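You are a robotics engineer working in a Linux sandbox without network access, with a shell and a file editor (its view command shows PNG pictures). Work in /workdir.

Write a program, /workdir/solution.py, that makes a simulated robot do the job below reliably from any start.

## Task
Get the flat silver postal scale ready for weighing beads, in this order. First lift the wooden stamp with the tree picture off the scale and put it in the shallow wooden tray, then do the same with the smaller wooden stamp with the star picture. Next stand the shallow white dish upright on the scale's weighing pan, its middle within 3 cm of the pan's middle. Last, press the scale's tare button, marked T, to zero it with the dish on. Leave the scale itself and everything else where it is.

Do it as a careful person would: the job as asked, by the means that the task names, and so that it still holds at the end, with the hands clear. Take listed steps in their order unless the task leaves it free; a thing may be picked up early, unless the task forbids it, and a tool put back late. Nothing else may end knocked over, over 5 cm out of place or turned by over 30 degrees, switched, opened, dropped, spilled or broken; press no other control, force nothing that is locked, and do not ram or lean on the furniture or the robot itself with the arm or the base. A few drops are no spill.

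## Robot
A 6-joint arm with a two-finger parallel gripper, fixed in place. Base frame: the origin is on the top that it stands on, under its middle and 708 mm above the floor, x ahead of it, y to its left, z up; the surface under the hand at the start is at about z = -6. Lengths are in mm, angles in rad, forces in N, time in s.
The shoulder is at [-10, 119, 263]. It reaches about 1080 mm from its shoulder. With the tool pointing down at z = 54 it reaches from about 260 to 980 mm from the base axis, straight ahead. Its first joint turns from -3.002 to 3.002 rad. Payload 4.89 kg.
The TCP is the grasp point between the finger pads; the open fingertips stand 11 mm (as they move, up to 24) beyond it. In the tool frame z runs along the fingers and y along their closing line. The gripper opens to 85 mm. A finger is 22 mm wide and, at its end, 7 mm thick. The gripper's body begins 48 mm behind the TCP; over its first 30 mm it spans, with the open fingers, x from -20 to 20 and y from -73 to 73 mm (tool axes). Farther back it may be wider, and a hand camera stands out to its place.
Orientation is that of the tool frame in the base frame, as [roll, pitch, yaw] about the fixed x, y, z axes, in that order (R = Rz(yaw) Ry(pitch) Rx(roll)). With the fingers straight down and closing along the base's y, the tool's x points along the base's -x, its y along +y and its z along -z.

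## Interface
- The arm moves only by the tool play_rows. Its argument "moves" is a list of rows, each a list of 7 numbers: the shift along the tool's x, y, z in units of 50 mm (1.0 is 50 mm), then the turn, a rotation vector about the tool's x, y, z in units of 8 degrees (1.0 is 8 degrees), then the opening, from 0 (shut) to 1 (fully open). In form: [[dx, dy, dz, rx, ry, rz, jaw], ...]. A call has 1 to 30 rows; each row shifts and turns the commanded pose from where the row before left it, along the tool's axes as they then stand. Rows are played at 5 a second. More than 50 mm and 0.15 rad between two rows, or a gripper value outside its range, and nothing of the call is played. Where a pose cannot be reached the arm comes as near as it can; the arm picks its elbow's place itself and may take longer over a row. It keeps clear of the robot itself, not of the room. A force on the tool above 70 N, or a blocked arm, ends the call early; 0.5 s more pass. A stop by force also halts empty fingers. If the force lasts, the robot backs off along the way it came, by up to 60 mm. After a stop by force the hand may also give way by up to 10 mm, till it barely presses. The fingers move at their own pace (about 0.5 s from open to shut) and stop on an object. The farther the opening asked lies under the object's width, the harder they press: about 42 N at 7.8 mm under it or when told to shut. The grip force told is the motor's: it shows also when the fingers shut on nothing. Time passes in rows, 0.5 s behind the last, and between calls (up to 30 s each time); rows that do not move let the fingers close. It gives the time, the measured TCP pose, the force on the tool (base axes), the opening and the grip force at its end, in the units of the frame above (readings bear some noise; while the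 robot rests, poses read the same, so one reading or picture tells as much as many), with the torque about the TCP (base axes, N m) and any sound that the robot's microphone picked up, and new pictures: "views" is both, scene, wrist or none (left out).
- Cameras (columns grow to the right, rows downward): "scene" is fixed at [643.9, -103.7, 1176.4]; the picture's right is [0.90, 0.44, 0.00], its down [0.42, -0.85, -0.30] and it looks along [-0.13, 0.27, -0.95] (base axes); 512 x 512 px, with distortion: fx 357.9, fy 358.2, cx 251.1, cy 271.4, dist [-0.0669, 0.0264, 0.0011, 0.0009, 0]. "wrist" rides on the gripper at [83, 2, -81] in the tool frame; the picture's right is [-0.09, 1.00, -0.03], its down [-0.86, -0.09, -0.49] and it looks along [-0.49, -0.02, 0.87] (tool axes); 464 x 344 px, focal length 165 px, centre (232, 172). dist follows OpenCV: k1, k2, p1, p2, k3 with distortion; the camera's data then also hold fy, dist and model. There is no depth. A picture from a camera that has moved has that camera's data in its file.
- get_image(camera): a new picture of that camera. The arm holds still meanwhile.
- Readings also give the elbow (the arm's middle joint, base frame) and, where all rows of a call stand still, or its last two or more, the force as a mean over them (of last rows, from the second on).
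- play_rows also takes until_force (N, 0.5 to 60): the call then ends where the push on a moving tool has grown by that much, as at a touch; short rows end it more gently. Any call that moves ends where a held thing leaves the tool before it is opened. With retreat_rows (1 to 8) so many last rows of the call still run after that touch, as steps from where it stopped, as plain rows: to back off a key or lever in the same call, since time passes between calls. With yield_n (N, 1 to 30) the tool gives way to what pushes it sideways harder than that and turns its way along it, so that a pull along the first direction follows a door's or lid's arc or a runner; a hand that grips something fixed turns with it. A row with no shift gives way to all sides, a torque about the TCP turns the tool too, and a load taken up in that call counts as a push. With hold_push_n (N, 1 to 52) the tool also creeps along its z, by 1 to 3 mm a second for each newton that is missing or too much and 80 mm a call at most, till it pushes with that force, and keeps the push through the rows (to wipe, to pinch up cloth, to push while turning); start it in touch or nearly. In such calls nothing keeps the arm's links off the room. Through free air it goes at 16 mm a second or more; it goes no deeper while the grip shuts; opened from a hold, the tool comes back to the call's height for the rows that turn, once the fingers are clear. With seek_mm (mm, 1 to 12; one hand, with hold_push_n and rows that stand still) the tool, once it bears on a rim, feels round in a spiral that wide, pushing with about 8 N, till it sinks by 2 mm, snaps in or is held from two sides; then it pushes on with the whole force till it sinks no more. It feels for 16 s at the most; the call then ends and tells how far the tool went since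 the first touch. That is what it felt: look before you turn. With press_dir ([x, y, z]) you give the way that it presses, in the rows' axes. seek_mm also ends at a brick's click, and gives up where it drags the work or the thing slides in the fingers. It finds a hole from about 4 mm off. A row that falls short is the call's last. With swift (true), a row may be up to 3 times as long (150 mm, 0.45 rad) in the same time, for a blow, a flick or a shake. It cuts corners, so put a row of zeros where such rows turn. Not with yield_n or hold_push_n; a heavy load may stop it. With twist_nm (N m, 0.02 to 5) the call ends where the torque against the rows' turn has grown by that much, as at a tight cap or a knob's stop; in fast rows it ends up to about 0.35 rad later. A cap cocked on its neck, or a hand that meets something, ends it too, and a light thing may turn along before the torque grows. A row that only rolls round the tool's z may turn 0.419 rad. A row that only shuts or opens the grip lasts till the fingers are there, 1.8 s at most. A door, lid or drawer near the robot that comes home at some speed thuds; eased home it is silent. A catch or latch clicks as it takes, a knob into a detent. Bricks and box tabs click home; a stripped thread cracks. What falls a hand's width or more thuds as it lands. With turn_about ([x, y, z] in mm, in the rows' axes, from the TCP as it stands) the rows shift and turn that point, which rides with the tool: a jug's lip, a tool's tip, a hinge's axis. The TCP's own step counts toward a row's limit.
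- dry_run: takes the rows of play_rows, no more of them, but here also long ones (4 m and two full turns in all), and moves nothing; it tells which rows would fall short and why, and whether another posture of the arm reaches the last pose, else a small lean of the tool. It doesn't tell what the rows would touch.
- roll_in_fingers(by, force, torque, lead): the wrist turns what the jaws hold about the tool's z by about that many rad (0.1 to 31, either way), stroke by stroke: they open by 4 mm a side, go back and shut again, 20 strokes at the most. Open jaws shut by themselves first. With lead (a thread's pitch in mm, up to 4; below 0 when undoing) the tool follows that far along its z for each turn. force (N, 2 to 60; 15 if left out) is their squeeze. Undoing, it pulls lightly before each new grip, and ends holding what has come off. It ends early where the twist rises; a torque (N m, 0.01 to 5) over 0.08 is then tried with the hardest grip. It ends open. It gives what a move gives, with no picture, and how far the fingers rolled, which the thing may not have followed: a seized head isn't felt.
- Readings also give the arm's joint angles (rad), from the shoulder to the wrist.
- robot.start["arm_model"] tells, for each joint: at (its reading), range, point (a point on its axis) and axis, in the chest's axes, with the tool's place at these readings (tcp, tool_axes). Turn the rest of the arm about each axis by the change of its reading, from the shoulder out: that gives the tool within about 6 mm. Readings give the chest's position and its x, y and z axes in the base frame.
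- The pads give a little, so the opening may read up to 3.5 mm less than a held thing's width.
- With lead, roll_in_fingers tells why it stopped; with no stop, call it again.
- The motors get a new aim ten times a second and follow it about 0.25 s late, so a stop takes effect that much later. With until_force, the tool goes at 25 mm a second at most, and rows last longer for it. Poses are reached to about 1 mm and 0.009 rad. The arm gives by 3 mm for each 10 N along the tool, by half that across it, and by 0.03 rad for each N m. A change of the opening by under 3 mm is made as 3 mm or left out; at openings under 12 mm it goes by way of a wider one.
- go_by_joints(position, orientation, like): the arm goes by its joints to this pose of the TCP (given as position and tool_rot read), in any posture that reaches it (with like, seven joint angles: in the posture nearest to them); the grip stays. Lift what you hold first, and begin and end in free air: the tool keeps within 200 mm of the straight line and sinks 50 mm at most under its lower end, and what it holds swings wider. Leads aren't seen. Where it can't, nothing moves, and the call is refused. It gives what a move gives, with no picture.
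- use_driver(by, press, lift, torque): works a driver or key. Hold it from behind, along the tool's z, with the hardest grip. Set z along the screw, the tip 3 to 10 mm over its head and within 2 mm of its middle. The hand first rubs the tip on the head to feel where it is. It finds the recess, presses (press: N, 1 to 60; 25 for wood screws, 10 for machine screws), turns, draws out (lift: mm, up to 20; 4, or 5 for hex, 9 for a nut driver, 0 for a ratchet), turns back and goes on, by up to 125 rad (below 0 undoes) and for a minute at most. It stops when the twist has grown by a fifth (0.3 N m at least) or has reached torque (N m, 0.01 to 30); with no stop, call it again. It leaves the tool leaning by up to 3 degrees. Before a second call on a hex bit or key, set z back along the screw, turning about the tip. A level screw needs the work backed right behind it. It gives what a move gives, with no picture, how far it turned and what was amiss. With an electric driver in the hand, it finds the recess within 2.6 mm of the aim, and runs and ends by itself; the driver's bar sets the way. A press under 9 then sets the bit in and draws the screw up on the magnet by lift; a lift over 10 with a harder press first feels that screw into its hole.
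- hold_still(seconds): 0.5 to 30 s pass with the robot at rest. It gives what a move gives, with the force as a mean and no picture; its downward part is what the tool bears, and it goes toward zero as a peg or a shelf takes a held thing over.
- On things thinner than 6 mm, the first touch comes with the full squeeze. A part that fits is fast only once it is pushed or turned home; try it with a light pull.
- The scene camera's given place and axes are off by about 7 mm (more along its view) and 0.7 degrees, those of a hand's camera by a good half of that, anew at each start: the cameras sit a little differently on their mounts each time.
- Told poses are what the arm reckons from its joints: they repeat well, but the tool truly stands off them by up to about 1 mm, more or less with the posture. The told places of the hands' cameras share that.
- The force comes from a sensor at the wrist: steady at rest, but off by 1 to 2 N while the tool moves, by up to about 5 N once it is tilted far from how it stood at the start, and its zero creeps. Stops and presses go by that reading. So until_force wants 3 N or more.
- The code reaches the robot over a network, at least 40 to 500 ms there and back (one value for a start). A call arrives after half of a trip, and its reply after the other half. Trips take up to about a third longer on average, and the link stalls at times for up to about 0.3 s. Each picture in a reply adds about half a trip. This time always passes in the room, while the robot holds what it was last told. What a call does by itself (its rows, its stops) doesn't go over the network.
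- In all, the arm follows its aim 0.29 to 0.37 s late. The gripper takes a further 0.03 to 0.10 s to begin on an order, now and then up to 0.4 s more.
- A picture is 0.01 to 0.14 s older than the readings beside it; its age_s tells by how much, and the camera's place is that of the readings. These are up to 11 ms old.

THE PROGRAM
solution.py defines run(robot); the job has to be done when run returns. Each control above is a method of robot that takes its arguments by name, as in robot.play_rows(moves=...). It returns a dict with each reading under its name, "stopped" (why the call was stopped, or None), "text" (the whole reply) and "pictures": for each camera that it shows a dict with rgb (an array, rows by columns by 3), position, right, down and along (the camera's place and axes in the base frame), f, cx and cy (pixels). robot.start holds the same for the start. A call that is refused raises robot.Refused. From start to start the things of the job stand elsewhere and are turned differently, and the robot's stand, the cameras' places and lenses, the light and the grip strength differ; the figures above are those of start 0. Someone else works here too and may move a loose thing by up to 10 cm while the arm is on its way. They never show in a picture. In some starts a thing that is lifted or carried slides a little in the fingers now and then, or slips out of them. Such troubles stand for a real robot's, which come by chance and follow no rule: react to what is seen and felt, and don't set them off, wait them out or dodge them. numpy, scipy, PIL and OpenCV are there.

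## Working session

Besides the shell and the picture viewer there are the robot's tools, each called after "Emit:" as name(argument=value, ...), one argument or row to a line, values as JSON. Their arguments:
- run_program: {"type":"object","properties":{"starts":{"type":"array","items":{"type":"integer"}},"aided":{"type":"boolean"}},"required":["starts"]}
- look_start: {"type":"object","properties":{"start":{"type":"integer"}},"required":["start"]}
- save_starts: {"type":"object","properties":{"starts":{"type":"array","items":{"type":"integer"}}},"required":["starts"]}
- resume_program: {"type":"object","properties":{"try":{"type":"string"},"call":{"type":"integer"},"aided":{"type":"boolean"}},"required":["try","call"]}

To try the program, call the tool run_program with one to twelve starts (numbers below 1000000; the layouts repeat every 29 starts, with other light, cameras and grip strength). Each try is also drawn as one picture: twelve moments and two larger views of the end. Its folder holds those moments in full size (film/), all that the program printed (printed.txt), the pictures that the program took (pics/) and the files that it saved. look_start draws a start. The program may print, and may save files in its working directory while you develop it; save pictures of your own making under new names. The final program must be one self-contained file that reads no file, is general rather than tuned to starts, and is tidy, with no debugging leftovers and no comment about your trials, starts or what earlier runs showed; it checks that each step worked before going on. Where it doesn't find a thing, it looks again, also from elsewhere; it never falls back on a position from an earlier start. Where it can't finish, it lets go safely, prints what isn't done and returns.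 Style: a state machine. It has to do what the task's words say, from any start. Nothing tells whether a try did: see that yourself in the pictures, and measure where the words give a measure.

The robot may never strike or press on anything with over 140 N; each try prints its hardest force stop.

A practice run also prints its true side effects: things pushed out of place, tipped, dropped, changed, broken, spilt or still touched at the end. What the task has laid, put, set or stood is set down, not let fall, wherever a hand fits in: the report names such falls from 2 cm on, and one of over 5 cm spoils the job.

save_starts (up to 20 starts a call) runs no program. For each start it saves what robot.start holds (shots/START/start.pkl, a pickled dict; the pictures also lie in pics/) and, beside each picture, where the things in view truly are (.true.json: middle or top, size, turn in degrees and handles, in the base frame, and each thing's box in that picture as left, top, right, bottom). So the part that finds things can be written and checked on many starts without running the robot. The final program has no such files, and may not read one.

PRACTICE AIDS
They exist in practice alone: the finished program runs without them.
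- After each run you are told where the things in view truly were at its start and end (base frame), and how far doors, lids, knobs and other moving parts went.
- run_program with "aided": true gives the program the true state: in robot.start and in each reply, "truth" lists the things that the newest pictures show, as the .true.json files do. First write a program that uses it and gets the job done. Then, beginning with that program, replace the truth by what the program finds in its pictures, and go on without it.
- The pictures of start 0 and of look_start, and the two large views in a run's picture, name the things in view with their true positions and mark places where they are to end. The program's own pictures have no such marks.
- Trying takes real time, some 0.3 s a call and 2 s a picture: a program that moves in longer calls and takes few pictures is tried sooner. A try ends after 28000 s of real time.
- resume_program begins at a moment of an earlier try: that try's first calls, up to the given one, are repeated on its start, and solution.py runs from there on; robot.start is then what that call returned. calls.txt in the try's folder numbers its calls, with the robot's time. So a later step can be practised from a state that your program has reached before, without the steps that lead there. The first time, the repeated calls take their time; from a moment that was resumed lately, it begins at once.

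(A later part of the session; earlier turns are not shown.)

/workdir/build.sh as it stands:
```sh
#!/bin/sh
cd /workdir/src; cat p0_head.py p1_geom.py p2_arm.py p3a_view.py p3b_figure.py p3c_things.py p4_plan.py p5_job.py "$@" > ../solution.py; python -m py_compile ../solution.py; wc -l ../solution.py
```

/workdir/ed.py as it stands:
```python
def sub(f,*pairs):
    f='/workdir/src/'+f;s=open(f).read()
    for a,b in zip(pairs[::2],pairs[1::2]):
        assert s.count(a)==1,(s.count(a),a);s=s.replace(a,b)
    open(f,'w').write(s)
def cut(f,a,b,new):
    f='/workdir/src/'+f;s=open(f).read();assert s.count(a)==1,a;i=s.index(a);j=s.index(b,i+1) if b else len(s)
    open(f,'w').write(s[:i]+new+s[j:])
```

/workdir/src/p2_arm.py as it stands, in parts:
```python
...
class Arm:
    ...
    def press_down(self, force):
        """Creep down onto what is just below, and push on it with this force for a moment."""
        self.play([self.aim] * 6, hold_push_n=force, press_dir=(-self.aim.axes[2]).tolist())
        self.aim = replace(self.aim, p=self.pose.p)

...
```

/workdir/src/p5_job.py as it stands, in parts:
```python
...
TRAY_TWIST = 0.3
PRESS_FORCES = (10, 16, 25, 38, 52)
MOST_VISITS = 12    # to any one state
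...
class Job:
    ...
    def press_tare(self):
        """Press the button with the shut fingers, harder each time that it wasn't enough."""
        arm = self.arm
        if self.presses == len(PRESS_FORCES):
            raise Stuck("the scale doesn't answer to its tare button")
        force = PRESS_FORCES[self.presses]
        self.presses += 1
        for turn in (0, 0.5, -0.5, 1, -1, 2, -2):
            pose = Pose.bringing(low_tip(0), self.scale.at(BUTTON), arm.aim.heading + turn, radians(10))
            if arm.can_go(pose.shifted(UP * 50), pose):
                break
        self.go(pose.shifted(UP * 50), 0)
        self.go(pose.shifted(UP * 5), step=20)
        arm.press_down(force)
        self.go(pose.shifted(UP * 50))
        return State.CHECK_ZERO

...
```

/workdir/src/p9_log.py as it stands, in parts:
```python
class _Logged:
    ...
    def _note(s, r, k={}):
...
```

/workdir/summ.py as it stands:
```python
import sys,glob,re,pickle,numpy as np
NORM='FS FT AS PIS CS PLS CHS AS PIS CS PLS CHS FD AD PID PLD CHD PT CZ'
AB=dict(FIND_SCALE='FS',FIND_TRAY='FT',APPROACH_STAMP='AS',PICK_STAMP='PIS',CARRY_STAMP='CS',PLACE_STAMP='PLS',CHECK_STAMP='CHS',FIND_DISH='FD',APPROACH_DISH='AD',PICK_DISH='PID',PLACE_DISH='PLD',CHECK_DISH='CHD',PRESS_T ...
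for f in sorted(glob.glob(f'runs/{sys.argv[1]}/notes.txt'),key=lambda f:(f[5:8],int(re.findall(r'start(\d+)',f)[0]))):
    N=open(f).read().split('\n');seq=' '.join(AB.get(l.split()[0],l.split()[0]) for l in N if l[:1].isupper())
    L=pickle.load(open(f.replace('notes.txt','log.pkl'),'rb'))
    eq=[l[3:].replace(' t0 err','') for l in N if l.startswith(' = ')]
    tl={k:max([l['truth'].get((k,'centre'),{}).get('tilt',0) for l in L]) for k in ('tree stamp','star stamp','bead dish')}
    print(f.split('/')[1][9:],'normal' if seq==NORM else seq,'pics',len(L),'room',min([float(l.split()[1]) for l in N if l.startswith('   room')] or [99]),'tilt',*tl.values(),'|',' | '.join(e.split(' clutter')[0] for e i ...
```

Emit:
run_program(
  starts=[50,1],
  aided=true,
)

```text
start 50: the program ran to its end; ended at 186 s after 110 calls; force stops 0; side effects: none; picture: runs/015_start50/film.png
truly, at the start (base frame, mm): tree stamp middle [476.0, -406.0, 20.0], turned 98.0 degrees; wooden stamp tray top [1066.0, -136.0, -3.0], turned 140.0 degrees; star stamp middle [559.0, -473.0, 20.0], turned -129.0 degrees; bead dish middle [154.0, -195.0, 6.0], turned 96.0 degrees; postal scale pan top [529.0, -426.0, 9.0], turned -60.0 degrees; postal scale tare button middle [468.0, -523.0, 10.0], slid to -0.0 (shut 0.0, open 2.0); postal scale middle [514.0, -435.0, 0.0], turned -60.0 degrees; white wrapping paper middle [435.0, 39.0, 11.0]; large cellophane bag middle [463.0, 32.0, 10.0]; paper gift bag middle [446.0, 46.0, 4.0]; joy stamp middle [650.0, -85.0, 8.0], turned -105.0 degrees
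truly, at the end (base frame, mm): tree stamp middle [1060.0, -151.0, 8.0], turned 91.0 degrees; wooden stamp tray top [1066.0, -136.0, -3.0], turned 140.0 degrees; star stamp middle [1033.0, -66.0, 8.0], turned -85.0 degrees; bead dish middle [534.0, -426.0, 24.0], turned 145.0 degrees; postal scale pan top [529.0, -426.0, 9.0], turned -60.0 degrees; postal scale tare button middle [468.0, -523.0, 10.0], slid to -0.0 (shut 0.0, open 2.0); postal scale middle [514.0, -435.0, 0.0], turned -60.0 degrees; brown chipboard tag middle [726.0, -271.0, -8.0], turned -52.0 degrees; cream chipboard tag middle [807.0, -355.0, -8.0], turned -31.0 degrees; ink mixing tile middle [836.0, -505.0, -6.0], turned 2.0 degrees; red ink pad lid middle [797.0, -188.0, 5.0], turned -45.0 degrees; red ink pad middle [797.0, -188.0, -1.0], turned -45.0 degrees; joy stamp middle [650.0, -85.0, 8.0], turned -105.0 degrees; felt wiping block middle [953.0, -395.0, 4.0], turned -32.0 degrees; green ink pad lid middle [916.0, -277.0, 5.0], turned -34.0 degrees; green ink pad middle [916.0, -277.0, -1.0], turned -34.0 degrees
truly, parts that move: postal scale tare button slides from 0 (shut) to 2 (open) mm: -0 at the start, -0 to 1.2 on the way, -0 at the end; video light switch turns from -12 (shut) to 12 (open) degrees: 12 at the start, 12 to 12 on the way, 12 at the end; mailing box right flap turns from 0 (shut) to 106 (open) degrees: 106 at the start, 106 to 106 on the way, 106 at the end
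The stamps are in the tray, the dish is on the pan and the scale reads zero.

start 1: the program ran to its end; ended at 212 s after 101 calls; force stops 0; side effects: none; picture: runs/015_start1/film.png
truly, at the start (base frame, mm): tree stamp middle [449.0, -450.0, 27.0], turned 40.0 degrees; wooden stamp tray top [1108.0, -139.0, 2.0], turned -58.0 degrees; star stamp middle [537.0, -470.0, 27.0], turned 86.0 degrees; bead dish middle [188.0, -250.0, 12.0], turned -54.0 degrees; postal scale pan top [513.0, -442.0, 15.0], turned -39.0 degrees; postal scale tare button middle [491.0, -561.0, 16.0], slid to -0.0 (shut 0.0, open 2.0); joy stamp middle [680.0, -101.0, 14.0], turned -107.0 degrees; humbug stamp middle [670.0, -46.0, 12.0], turned -157.0 degrees; large cellophane bag middle [487.0, 31.0, 16.0]; gingerbread stamp middle [740.0, 6.0, 39.0], turned -145.0 degrees; white wrapping paper middle [457.0, 39.0, 18.0]; paper gift bag middle [470.0, 46.0, 10.0]; holly stamp middle [726.0, 7.0, 15.0], turned -105.0 degrees; glass craft board middle [598.0, 106.0, -1.0], turned -45.0 degrees; small cellophane bag middle [779.0, 4.0, 13.0]; bauble stamp middle [801.0, 25.0, 15.0], turned -53.0 degrees
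truly, at the end (base frame, mm): tree stamp middle [1098.0, -150.0, 14.0], turned 91.0 degrees; wooden stamp tray top [1108.0, -139.0, 2.0], turned -58.0 degrees; bead dish middle [511.0, -444.0, 31.0], turned -9.0 degrees; postal scale pan top [513.0, -442.0, 15.0], turned -39.0 degrees; postal scale tare button middle [491.0, -561.0, 16.0], slid to -0.0 (shut 0.0, open 2.0); postal scale middle [502.0, -457.0, 5.0], turned -39.0 degrees; brown chipboard tag middle [721.0, -324.0, -3.0], turned 8.0 degrees; cream chipboard tag middle [813.0, -392.0, -3.0], turned -108.0 degrees; red ink pad lid middle [804.0, -240.0, 11.0], turned -44.0 degrees; red ink pad middle [804.0, -240.0, 4.0], turned -44.0 degrees; ink mixing tile middle [909.0, -634.0, 0.0], turned -78.0 degrees
truly, parts that move: postal scale tare button slides from 0 (shut) to 2 (open) mm: -0 at the start, -0 to 2.1 on the way, -0 at the end; mailing box front flap turns from 0 (shut) to 116 (open) degrees: 116 at the start, 116 to 116 on the way, 116 at the end; mailing box right flap turns from 0 (shut) to 106 (open) degrees: 106 at the start, 106 to 106 on the way, 106 at the end; video light switch turns from -12 (shut) to 12 (open) degrees: 12 at the start, 12 to 12 on the way, 12 at the end
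The stamps are in the tray, the dish is on the pan and the scale reads zero.
```

```bash
cd /workdir; python summ.py '015*'; for s in 50 1; do sed -n '/^PRESS/,$p' runs/015_start$s/notes.txt; done
```

```text
1 normal pics 30 room 19.0 tilt 0 0 0 | scale m0.87 0.7 0.3 -0.8 y0.6 k0.998 | tray m0.99 -0.2 0.7 0.1 y0.2 k1.000
50 FS FT AS PIS CS PLS CHS AS PIS CS PLS CHS FD AD PID PLD CHD PT CZ PT CZ pics 31 room 20.0 tilt 0 0 0 | scale m0.82 0.5 0.3 -0.2 y-0.1 k0.997 | tray m0.95 -2.5 1.0 0.4 y0.3 k0.993
PRESS_TARE #28 t=155
   reply heard=None stopped=None z=86.7 F=[-0. -0.  0.] w=0.0
   reply heard=None stopped=None z=41.3 F=[-0. -0.  1.] w=0.0
   reply heard=None stopped=None z=35.5 F=[-2.  4. 10.] w=0.0
   reply heard=None stopped=None z=82.9 F=[0. 0. 0.] w=0.0
CHECK_ZERO #28 t=164
   #28 scale m0.85 t0 err 0.8 0.1 -0.1 y-0.2 k1.000
   #28 dish m0.85 t3/0 err 0.1 -0.0 0.9 y-0.0 k1.011
   #29 scale m0.67 t0 err 0.1 0.7 -0.3 y-0.2 k0.992
   #29 dish m0.93 t3/0 err -0.2 0.4 0.9 y0.0 k1.011
PRESS_TARE #30 t=172
   reply heard=None stopped=None z=87.5 F=[ 0.  0. -0.] w=0.0
   reply heard=None stopped=None z=41.7 F=[-0.  0.  0.] w=0.0
   reply heard=click stopped=None z=34.6 F=[-3.  6. 16.] w=0.0
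   reply heard=None stopped=None z=79.9 F=[-0. -1.  0.] w=0.0
CHECK_ZERO #30 t=181
   #30 scale m0.86 t0 err 0.7 0.1 -0.2 y-0.1 k0.997
   #30 dish m0.82 t3/0 err 0.4 0.1 0.9 y-0.0 k1.011
PRESS_TARE #29 t=194
   reply heard=None stopped=None z=91.1 F=[-0.  0.  0.] w=0.0
   reply heard=None stopped=None z=46.1 F=[-1.  0.  1.] w=0.0
   reply heard=click stopped=None z=39.6 F=[-2.  3. 10.] w=0.0
   reply heard=None stopped=None z=87.9 F=[-0.  0.  0.] w=0.0
CHECK_ZERO #29 t=206
   #29 scale m0.90 t0 err 0.7 0.1 -0.7 y0.5 k0.999
   #29 dish m0.95 t1/0 err 0.5 0.4 0.3 y-0.0 k1.003
```

```bash
cd /workdir; python - <<'E'
from ed import *
sub('p5_job.py','''        force = PRESS_FORCES[self.presses]
        self.presses += 1
''','','''        arm.press_down(force)
''','''        for force in PRESS_FORCES[self.presses:]:
            arm.press_down(force)
            if arm.reply.get("heard"):
                break
        self.presses += 1
''',"(10, 16, 25, 38, 52)","(14, 22, 34, 50)","harder each time that it wasn't enough","harder and harder until it clicks")
E
cat > src/p9_drop.py <<'E'
import os as _os
_rng = np.random.default_rng(int.from_bytes(_os.urandom(4), 'little'))
_left = {}
def _play(s, **k):
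    m = [list(x) for x in k['moves']]; w = s.reply['gripper_width']
    if len(k) == 1 and m[0][6] == 0 and w > 2 and s.label in ('CARRY_STAMP', 'PLACE_STAMP', 'PLACE_DISH'):
        key = 'dish' if w < 15 else 'star' if w < 46 else 'tree'
        _left.setdefault(key, _rng.uniform(20, 260) if key == 'dish' else _rng.uniform(40, 760))
        for i, row in enumerate(m):
            _left[key] -= 50 * np.linalg.norm(row[:3])
            if _left[key] < 0:
                _left[key] = 1e9; o = min((w + (25 if key == 'dish' else 6)) / 85, 1)
                k['moves'] = (m[:i] + [x[:6] + [o] for x in (m[i:] + [[0] * 7] * 3)[:3]])[:29] + [[0] * 7]
                s.notes.append('INJECT ' + key); break
    return s._note(s._r.play_rows(**k), k)
_Logged.play_rows = _play
E
./build.sh p9_log.py p9_drop.py
```

```text
1468 ../solution.py
```

Emit:
run_program(
  starts=[3,6,9,11,12,13],
  aided=true,
)

```text
start 3: the program ran to its end; ended at 100 s after 52 calls; force stops 0; side effects: stamp star was dropped, not set down; tree stamp was let fall 3 cm into its place; star stamp was let fall 6 cm into its place; picture: runs/016_start3/film.png
truly, at the start (base frame, mm): tree stamp middle [536.0, -258.0, 22.0], turned -49.0 degrees; wooden stamp tray top [977.0, 56.0, 0.0], turned -134.0 degrees; star stamp middle [490.0, -359.0, 22.0], turned -76.0 degrees; bead dish middle [301.0, -227.0, 9.0], turned -24.0 degrees; postal scale pan top [490.0, -299.0, 11.0], turned -45.0 degrees; postal scale tare button middle [457.0, -403.0, 12.0], slid to -0.0 (shut 0.0, open 2.0); postal scale middle [478.0, -311.0, 2.0], turned -45.0 degrees
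truly, at the end (base frame, mm): tree stamp middle [919.0, 60.0, 11.0], turned -61.0 degrees; wooden stamp tray top [977.0, 56.0, 0.0], turned -134.0 degrees; star stamp middle [587.0, -214.0, 5.0], turned -65.0 degrees; bead dish middle [301.0, -227.0, 9.0], turned -24.0 degrees; postal scale pan top [490.0, -299.0, 11.0], turned -45.0 degrees; postal scale tare button middle [457.0, -403.0, 12.0], slid to -0.0 (shut 0.0, open 2.0); joy stamp middle [602.0, 16.0, 11.0], turned -102.0 degrees; humbug stamp middle [588.0, 64.0, 8.0], turned -152.0 degrees; brown chipboard tag middle [675.0, -173.0, -5.0], turned -59.0 degrees; large cellophane bag middle [417.0, 117.0, 12.0]; postal scale middle [478.0, -311.0, 2.0], turned -45.0 degrees; white wrapping paper middle [390.0, 122.0, 13.0]; paper gift bag middle [401.0, 129.0, 6.0]; holly stamp middle [635.0, 117.0, 11.0], turned -100.0 degrees; gingerbread stamp middle [647.0, 117.0, 33.0], turned -140.0 degrees; red ink pad lid middle [760.0, -88.0, 8.0], turned -55.0 degrees
truly, parts that move: postal scale tare button slides from 0 (shut) to 2 (open) mm: -0 at the start, -0 to -0 on the way, -0 at the end; mailing box right flap turns from 0 (shut) to 106 (open) degrees: 106 at the start, 106 to 106 on the way, 106 at the end
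Stopping, as the arm can't get to where it has to be. Not done: put the star stamp in the tray; stand the dish on the pan; zero the scale.

start 6: the program ran to its end; ended at 286 s after 179 calls; force stops 0; side effects: stamp star was dropped, not set down; star stamp was let fall 4 cm into its place; picture: runs/016_start6/film.png
truly, at the start (base frame, mm): tree stamp middle [406.0, -321.0, 24.0], turned -60.0 degrees; wooden stamp tray top [1039.0, -21.0, 2.0], turned -40.0 degrees; star stamp middle [422.0, -417.0, 24.0], turned 176.0 degrees; bead dish middle [166.0, -285.0, 11.0], turned 126.0 degrees; postal scale pan top [428.0, -346.0, 13.0], turned -48.0 degrees; postal scale middle [416.0, -358.0, 5.0], turned -48.0 degrees
truly, at the end (base frame, mm): tree stamp middle [1078.0, -48.0, 13.0], turned -83.0 degrees; wooden stamp tray top [1039.0, -21.0, 2.0], turned -40.0 degrees; star stamp middle [744.0, -27.0, 7.0], turned 49.0 degrees; bead dish middle [428.0, -347.0, 28.0], turned -168.0 degrees; postal scale pan top [429.0, -347.0, 13.0], turned -48.0 degrees; postal scale tare button middle [392.0, -451.0, 14.0], slid to -0.0 (shut 0.0, open 2.0); postal scale middle [416.0, -358.0, 5.0], turned -48.0 degrees; ink mixing tile middle [686.0, -449.0, -1.0], turned -56.0 degrees; brown chipboard tag middle [625.0, -200.0, -3.0], turned -3.0 degrees; cream chipboard tag middle [741.0, -233.0, -3.0], turned -63.0 degrees; red ink pad lid middle [700.0, -118.0, 10.0], turned -24.0 degrees; red ink pad middle [700.0, -118.0, 4.0], turned -24.0 degrees; felt wiping block middle [810.0, -314.0, 8.0], turned -42.0 degrees; joy stamp middle [546.0, -9.0, 13.0], turned -104.0 degrees
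truly, parts that move: postal scale tare button slides from 0 (shut) to 2 (open) mm: -0 at the start, -0 to 1.9 on the way, -0 at the end; mailing box right flap turns from 0 (shut) to 106 (open) degrees: 106 at the start, 106 to 106 on the way, 106 at the end; mailing box front flap turns from 0 (shut) to 116 (open) degrees: 116 at the start, 116 to 116 on the way, 116 at the end; mailing box back flap turns from 0 (shut) to 99 (open) degrees: 99 at the start, 99 to 99 on the way, 99 at the end; mailing box left flap turns from 0 (shut) to 112 (open) degrees: 112 at the start, 112 to 112 on the way, 112 at the end; video light switch turns from -12 (shut) to 12 (open) degrees: 12 at the start, 12 to 12 on the way, 12 at the end; bottom left small parts cabinet drawer slides from 0 (shut) to 117 (open) mm: 0 at the start, 0 to 0 on the way, 0 at the end
The stamps are in the tray, the dish is on the pan and the scale reads zero.

start 9: the program ran to its end; ended at 137 s after 72 calls; force stops 0; side effects: stamp star was dropped, not set down; star stamp was let fall 6 cm into its place; picture: runs/016_start9/film.png
truly, at the start (base frame, mm): tree stamp middle [493.0, -384.0, 30.0], turned -91.0 degrees; wooden stamp tray top [1051.0, -32.0, 5.0], turned -136.0 degrees; star stamp middle [391.0, -424.0, 30.0], turned 94.0 degrees; bead dish middle [168.0, -285.0, 15.0], turned -121.0 degrees; postal scale pan top [429.0, -355.0, 18.0], turned -60.0 degrees; postal scale tare button middle [364.0, -461.0, 19.0], slid to -0.0 (shut 0.0, open 2.0); postal scale middle [413.0, -365.0, 8.0], turned -60.0 degrees
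truly, at the end (base frame, mm): tree stamp middle [975.0, -65.0, 18.0], turned -85.0 degrees; wooden stamp tray top [1051.0, -32.0, 5.0], turned -136.0 degrees; star stamp middle [600.0, -198.0, 13.0], turned 97.0 degrees; bead dish middle [168.0, -285.0, 15.0], turned -121.0 degrees; postal scale pan top [429.0, -355.0, 18.0], turned -60.0 degrees; postal scale tare button middle [364.0, -461.0, 19.0], slid to -0.0 (shut 0.0, open 2.0); joy stamp middle [579.0, 7.0, 18.0], turned -106.0 degrees; humbug stamp middle [568.0, 62.0, 15.0], turned -156.0 degrees; brown chipboard tag middle [641.0, -205.0, -1.0], turned 2.0 degrees; red ink pad lid middle [729.0, -128.0, 14.0], turned -17.0 degrees; red ink pad middle [729.0, -128.0, 7.0], turned -17.0 degrees; gingerbread stamp middle [639.0, 117.0, 43.0], turned -144.0 degrees; holly stamp middle [625.0, 119.0, 18.0], turned -104.0 degrees; small cellophane bag middle [679.0, 116.0, 16.0]; large cellophane bag middle [379.0, 138.0, 19.0]; white wrapping paper middle [348.0, 146.0, 21.0]
truly, parts that move: postal scale tare button slides from 0 (shut) to 2 (open) mm: -0 at the start, -0 to -0 on the way, -0 at the end; video light switch turns from -12 (shut) to 12 (open) degrees: 12 at the start, 12 to 12 on the way, 12 at the end
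Stopping, as the arm can't get to where it has to be. Not done: put the star stamp in the tray; stand the dish on the pan; zero the scale.

start 11: the program ran to its end; ended at 291 s after 169 calls; force stops 0; side effects: none; picture: runs/016_start11/film.png
truly, at the start (base frame, mm): tree stamp middle [580.0, -388.0, 20.0], turned -18.0 degrees; wooden stamp tray top [1118.0, -113.0, -3.0], turned -45.0 degrees; star stamp middle [475.0, -459.0, 20.0], turned 11.0 degrees; bead dish middle [233.0, -279.0, 7.0], turned 162.0 degrees; postal scale pan top [521.0, -408.0, 9.0], turned -44.0 degrees; postal scale tare button middle [490.0, -515.0, 10.0], slid to -0.0 (shut 0.0, open 2.0); large cellophane bag middle [479.0, 19.0, 10.0]; white wrapping paper middle [452.0, 25.0, 12.0]; paper gift bag middle [463.0, 32.0, 4.0]; humbug stamp middle [650.0, -46.0, 6.0], turned -155.0 degrees; joy stamp middle [661.0, -96.0, 9.0], turned -105.0 degrees; gingerbread stamp middle [713.0, 4.0, 32.0], turned -143.0 degrees; glass craft board middle [580.0, 92.0, -5.0], turned -43.0 degrees; holly stamp middle [700.0, 5.0, 9.0], turned -103.0 degrees; small cellophane bag middle [748.0, 4.0, 7.0]; bauble stamp middle [768.0, 24.0, 9.0], turned -51.0 degrees
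truly, at the end (base frame, mm): tree stamp middle [1101.0, -128.0, 9.0], turned -93.0 degrees; wooden stamp tray top [1118.0, -113.0, -3.0], turned -45.0 degrees; star stamp middle [1027.0, -84.0, 9.0], turned 50.0 degrees; bead dish middle [519.0, -408.0, 24.0], turned -150.0 degrees; postal scale pan top [521.0, -409.0, 9.0], turned -44.0 degrees; postal scale tare button middle [490.0, -516.0, 10.0], slid to -0.0 (shut 0.0, open 2.0); postal scale middle [509.0, -421.0, 0.0], turned -44.0 degrees; brown chipboard tag middle [708.0, -299.0, -8.0], turned -74.0 degrees; ink mixing tile middle [863.0, -510.0, -5.0], turned -39.0 degrees; cream chipboard tag middle [859.0, -390.0, -8.0], turned -21.0 degrees; joy stamp middle [661.0, -96.0, 9.0], turned -105.0 degrees; red ink pad lid middle [813.0, -185.0, 5.0], turned -49.0 degrees; red ink pad middle [813.0, -185.0, -1.0], turned -49.0 degrees
truly, parts that move: postal scale tare button slides from 0 (shut) to 2 (open) mm: -0 at the start, -0 to 1.9 on the way, -0 at the end; mailing box right flap turns from 0 (shut) to 106 (open) degrees: 106 at the start, 106 to 106 on the way, 106 at the end; video light switch turns from -12 (shut) to 12 (open) degrees: 12 at the start, 12 to 12 on the way, 12 at the end; mailing box front flap turns from 0 (shut) to 116 (open) degrees: 116 at the start, 116 to 116 on the way, 116 at the end
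The stamps are in the tray, the dish is on the pan and the scale reads zero.

start 12: the program ran to its end; ended at 323 s after 179 calls; force stops 0; side effects: stamp star was dropped, not set down; star stamp was let fall 5 cm into its place; picture: runs/016_start12/film.png
truly, at the start (base frame, mm): tree stamp middle [535.0, -346.0, 18.0], turned 4.0 degrees; wooden stamp tray top [1128.0, -43.0, -4.0], turned -61.0 degrees; star stamp middle [632.0, -378.0, 18.0], turned 74.0 degrees; bead dish middle [277.0, -183.0, 5.0], turned 37.0 degrees; postal scale pan top [592.0, -361.0, 7.0], turned -49.0 degrees; postal scale tare button middle [552.0, -463.0, 8.0], slid to -0.0 (shut 0.0, open 2.0); postal scale middle [579.0, -372.0, -2.0], turned -49.0 degrees; brown chipboard tag middle [777.0, -222.0, -9.0], turned -3.0 degrees; joy stamp middle [690.0, -37.0, 7.0], turned -101.0 degrees; humbug stamp middle [676.0, 11.0, 4.0], turned -151.0 degrees
truly, at the end (base frame, mm): tree stamp middle [1106.0, -62.0, 7.0], turned -86.0 degrees; wooden stamp tray top [1128.0, -43.0, -4.0], turned -61.0 degrees; star stamp middle [850.0, -28.0, 4.0], turned 97.0 degrees; bead dish middle [277.0, -183.0, 5.0], turned 37.0 degrees; postal scale pan top [592.0, -361.0, 7.0], turned -49.0 degrees; small cellophane bag middle [768.0, 68.0, 5.0]; bauble stamp middle [786.0, 90.0, 7.0], turned -47.0 degrees; gingerbread stamp middle [734.0, 66.0, 29.0], turned -139.0 degrees; red ink pad lid middle [860.0, -150.0, 4.0], turned -23.0 degrees; red ink pad middle [860.0, -150.0, -3.0], turned -23.0 degrees; humbug stamp middle [676.0, 11.0, 4.0], turned -151.0 degrees; brown chipboard tag middle [777.0, -222.0, -9.0], turned -3.0 degrees; green ink pad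 lid middle [957.0, -227.0, 4.0], turned 11.0 degrees; green ink pad middle [957.0, -227.0, -3.0], turned 11.0 degrees; water mug middle [1012.0, 188.0, 34.0], turned -25.0 degrees; mailing box right flap middle [927.0, 239.0, 81.0], turned to 106.0 degrees (shut 0.0, open 106.0)
truly, parts that move: postal scale tare button slides from 0 (shut) to 2 (open) mm: -0 at the start, -0 to -0 on the way, -0 at the end; mailing box right flap turns from 0 (shut) to 106 (open) degrees: 106 at the start, 106 to 106 on the way, 106 at the end; video light switch turns from -12 (shut) to 12 (open) degrees: 12 at the start, 12 to 12 on the way, 12 at the end
Stopping, as the step APPROACH_STAMP keeps failing. Not done: put the star stamp in the tray; stand the dish on the pan; zero the scale.

start 13: the program ran to its end; ended at 232 s after 133 calls; force stops 0; side effects: none; picture: runs/016_start13/film.png
truly, at the start (base frame, mm): tree stamp middle [476.0, -428.0, 29.0], turned -158.0 degrees; wooden stamp tray top [1087.0, -247.0, 4.0], turned -33.0 degrees; star stamp middle [422.0, -501.0, 29.0], turned -127.0 degrees; bead dish middle [300.0, -396.0, 14.0], turned 135.0 degrees; postal scale pan top [463.0, -491.0, 16.0], turned -34.0 degrees
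truly, at the end (base frame, mm): tree stamp middle [1076.0, -256.0, 16.0], turned 85.0 degrees; wooden stamp tray top [1087.0, -247.0, 4.0], turned -33.0 degrees; bead dish middle [466.0, -492.0, 33.0], turned 147.0 degrees; postal scale pan top [464.0, -493.0, 16.0], turned -34.0 degrees; postal scale tare button middle [450.0, -615.0, 17.0], slid to -0.0 (shut 0.0, open 2.0); postal scale middle [453.0, -508.0, 7.0], turned -34.0 degrees; brown chipboard tag middle [703.0, -406.0, -2.0], turned 3.0 degrees; ink mixing tile middle [801.0, -709.0, 1.0], turned -71.0 degrees; cream chipboard tag middle [843.0, -488.0, -2.0], turned -78.0 degrees; felt wiping block middle [887.0, -582.0, 11.0], turned -59.0 degrees
truly, parts that move: postal scale tare button slides from 0 (shut) to 2 (open) mm: -0 at the start, -0 to 2.1 on the way, -0 at the end; mailing box right flap turns from 0 (shut) to 106 (open) degrees: 106 at the start, 106 to 106 on the way, 106 at the end
The stamps are in the tray, the dish is on the pan and the scale reads zero.
```

```bash
cd /workdir; python summ.py '016*'
```

```text
3 FS FT AS PIS CS PLS INJECT AFTER_SLIP FIND_STAMP AS PIS CS INJECT AFTER_SLIP FIND_STAMP pics 16 room 20.0 tilt 0 0 0 | scale m0.85 -0.4 -0.6 -0.0 y-0.4 k0.995 | tray m0.97 -1.1 -1.3 -0.4 y-0.3 k0.995
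6 FS FT AS PIS CS INJECT AFTER_SLIP FIND_STAMP AS PIS CS AFTER_SLIP FIND_STAMP AS PIS CS PLS CHS AS PIS CS PLS INJECT AFTER_SLIP FIND_STAMP FD AD FD AD PID PLD INJECT AFTER_SLIP FD AD PID PLD CHD PT CZ pics 54 room 20.0 tilt 5 0 0 | scale m0.87 -0.3 -0.2 -0.1 y-0.0 k0.997 | tray m0.93 -2.2 -1.4 -0.1 y0.4 k0.995
9 FS FT AS PIS CS INJECT AFTER_SLIP FIND_STAMP AS PIS CS PLS CHS AS PIS CS INJECT AFTER_SLIP FIND_STAMP pics 21 room 20.0 tilt 2 0 0 | scale m0.84 1.0 -0.6 0.1 y0.1 k0.999 | tray m0.98 0.3 -0.8 0.8 y-0.4 k1.003
11 FS FT AS PIS CS INJECT AFTER_SLIP FIND_STAMP AS FIND_STAMP AS PIS CS PLS CHS AS PIS CS INJECT AFTER_SLIP FIND_STAMP AS PIS CS PLS CHS FD AD PID PLD INJECT AFTER_SLIP FD AD PID PLD CHD PT CZ pics 47 room 18.5 tilt 20 0 0 | scale m0.82 -1.1 0.3 1.3 y0.3 k0.993 | tray m0.97 -4.0 0.9 2.0 y-0.4 k0.991
12 FS FT AS PIS CS INJECT AFTER_SLIP FIND_STAMP AS PIS FIND_STAMP AS PIS FIND_STAMP AS PIS FIND_STAMP AS PIS FIND_STAMP AS PIS FIND_STAMP AS PIS FIND_STAMP AS PIS FIND_STAMP AS PIS FIND_STAMP AS PIS FIND_STAMP AS PIS CS PLS CHS AS PIS CS PLS INJECT AFTER_SLIP FIND_STAMP pics 51 room 18.4 tilt 6 8 0 | scale m0.86 -0.3 0.4 0.1 y-0.2 k0.996 | tray m1.00 -0.6 0.0 0.0 y0.4 k1.000
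13 FS FT AS AS PIS CS PLS INJECT AFTER_SLIP FIND_STAMP AS PIS CS PLS CHS AS PIS CS INJECT AFTER_SLIP FIND_STAMP AS PIS CS PLS CHS FD AD PID PLD CHD PT CZ pics 39 room 20.0 tilt 6 0 0 | scale m0.85 0.7 -0.6 -0.2 y-0.4 k0.999 | tray m0.97 0.4 0.1 -0.5 y-0.1 k1.007
```

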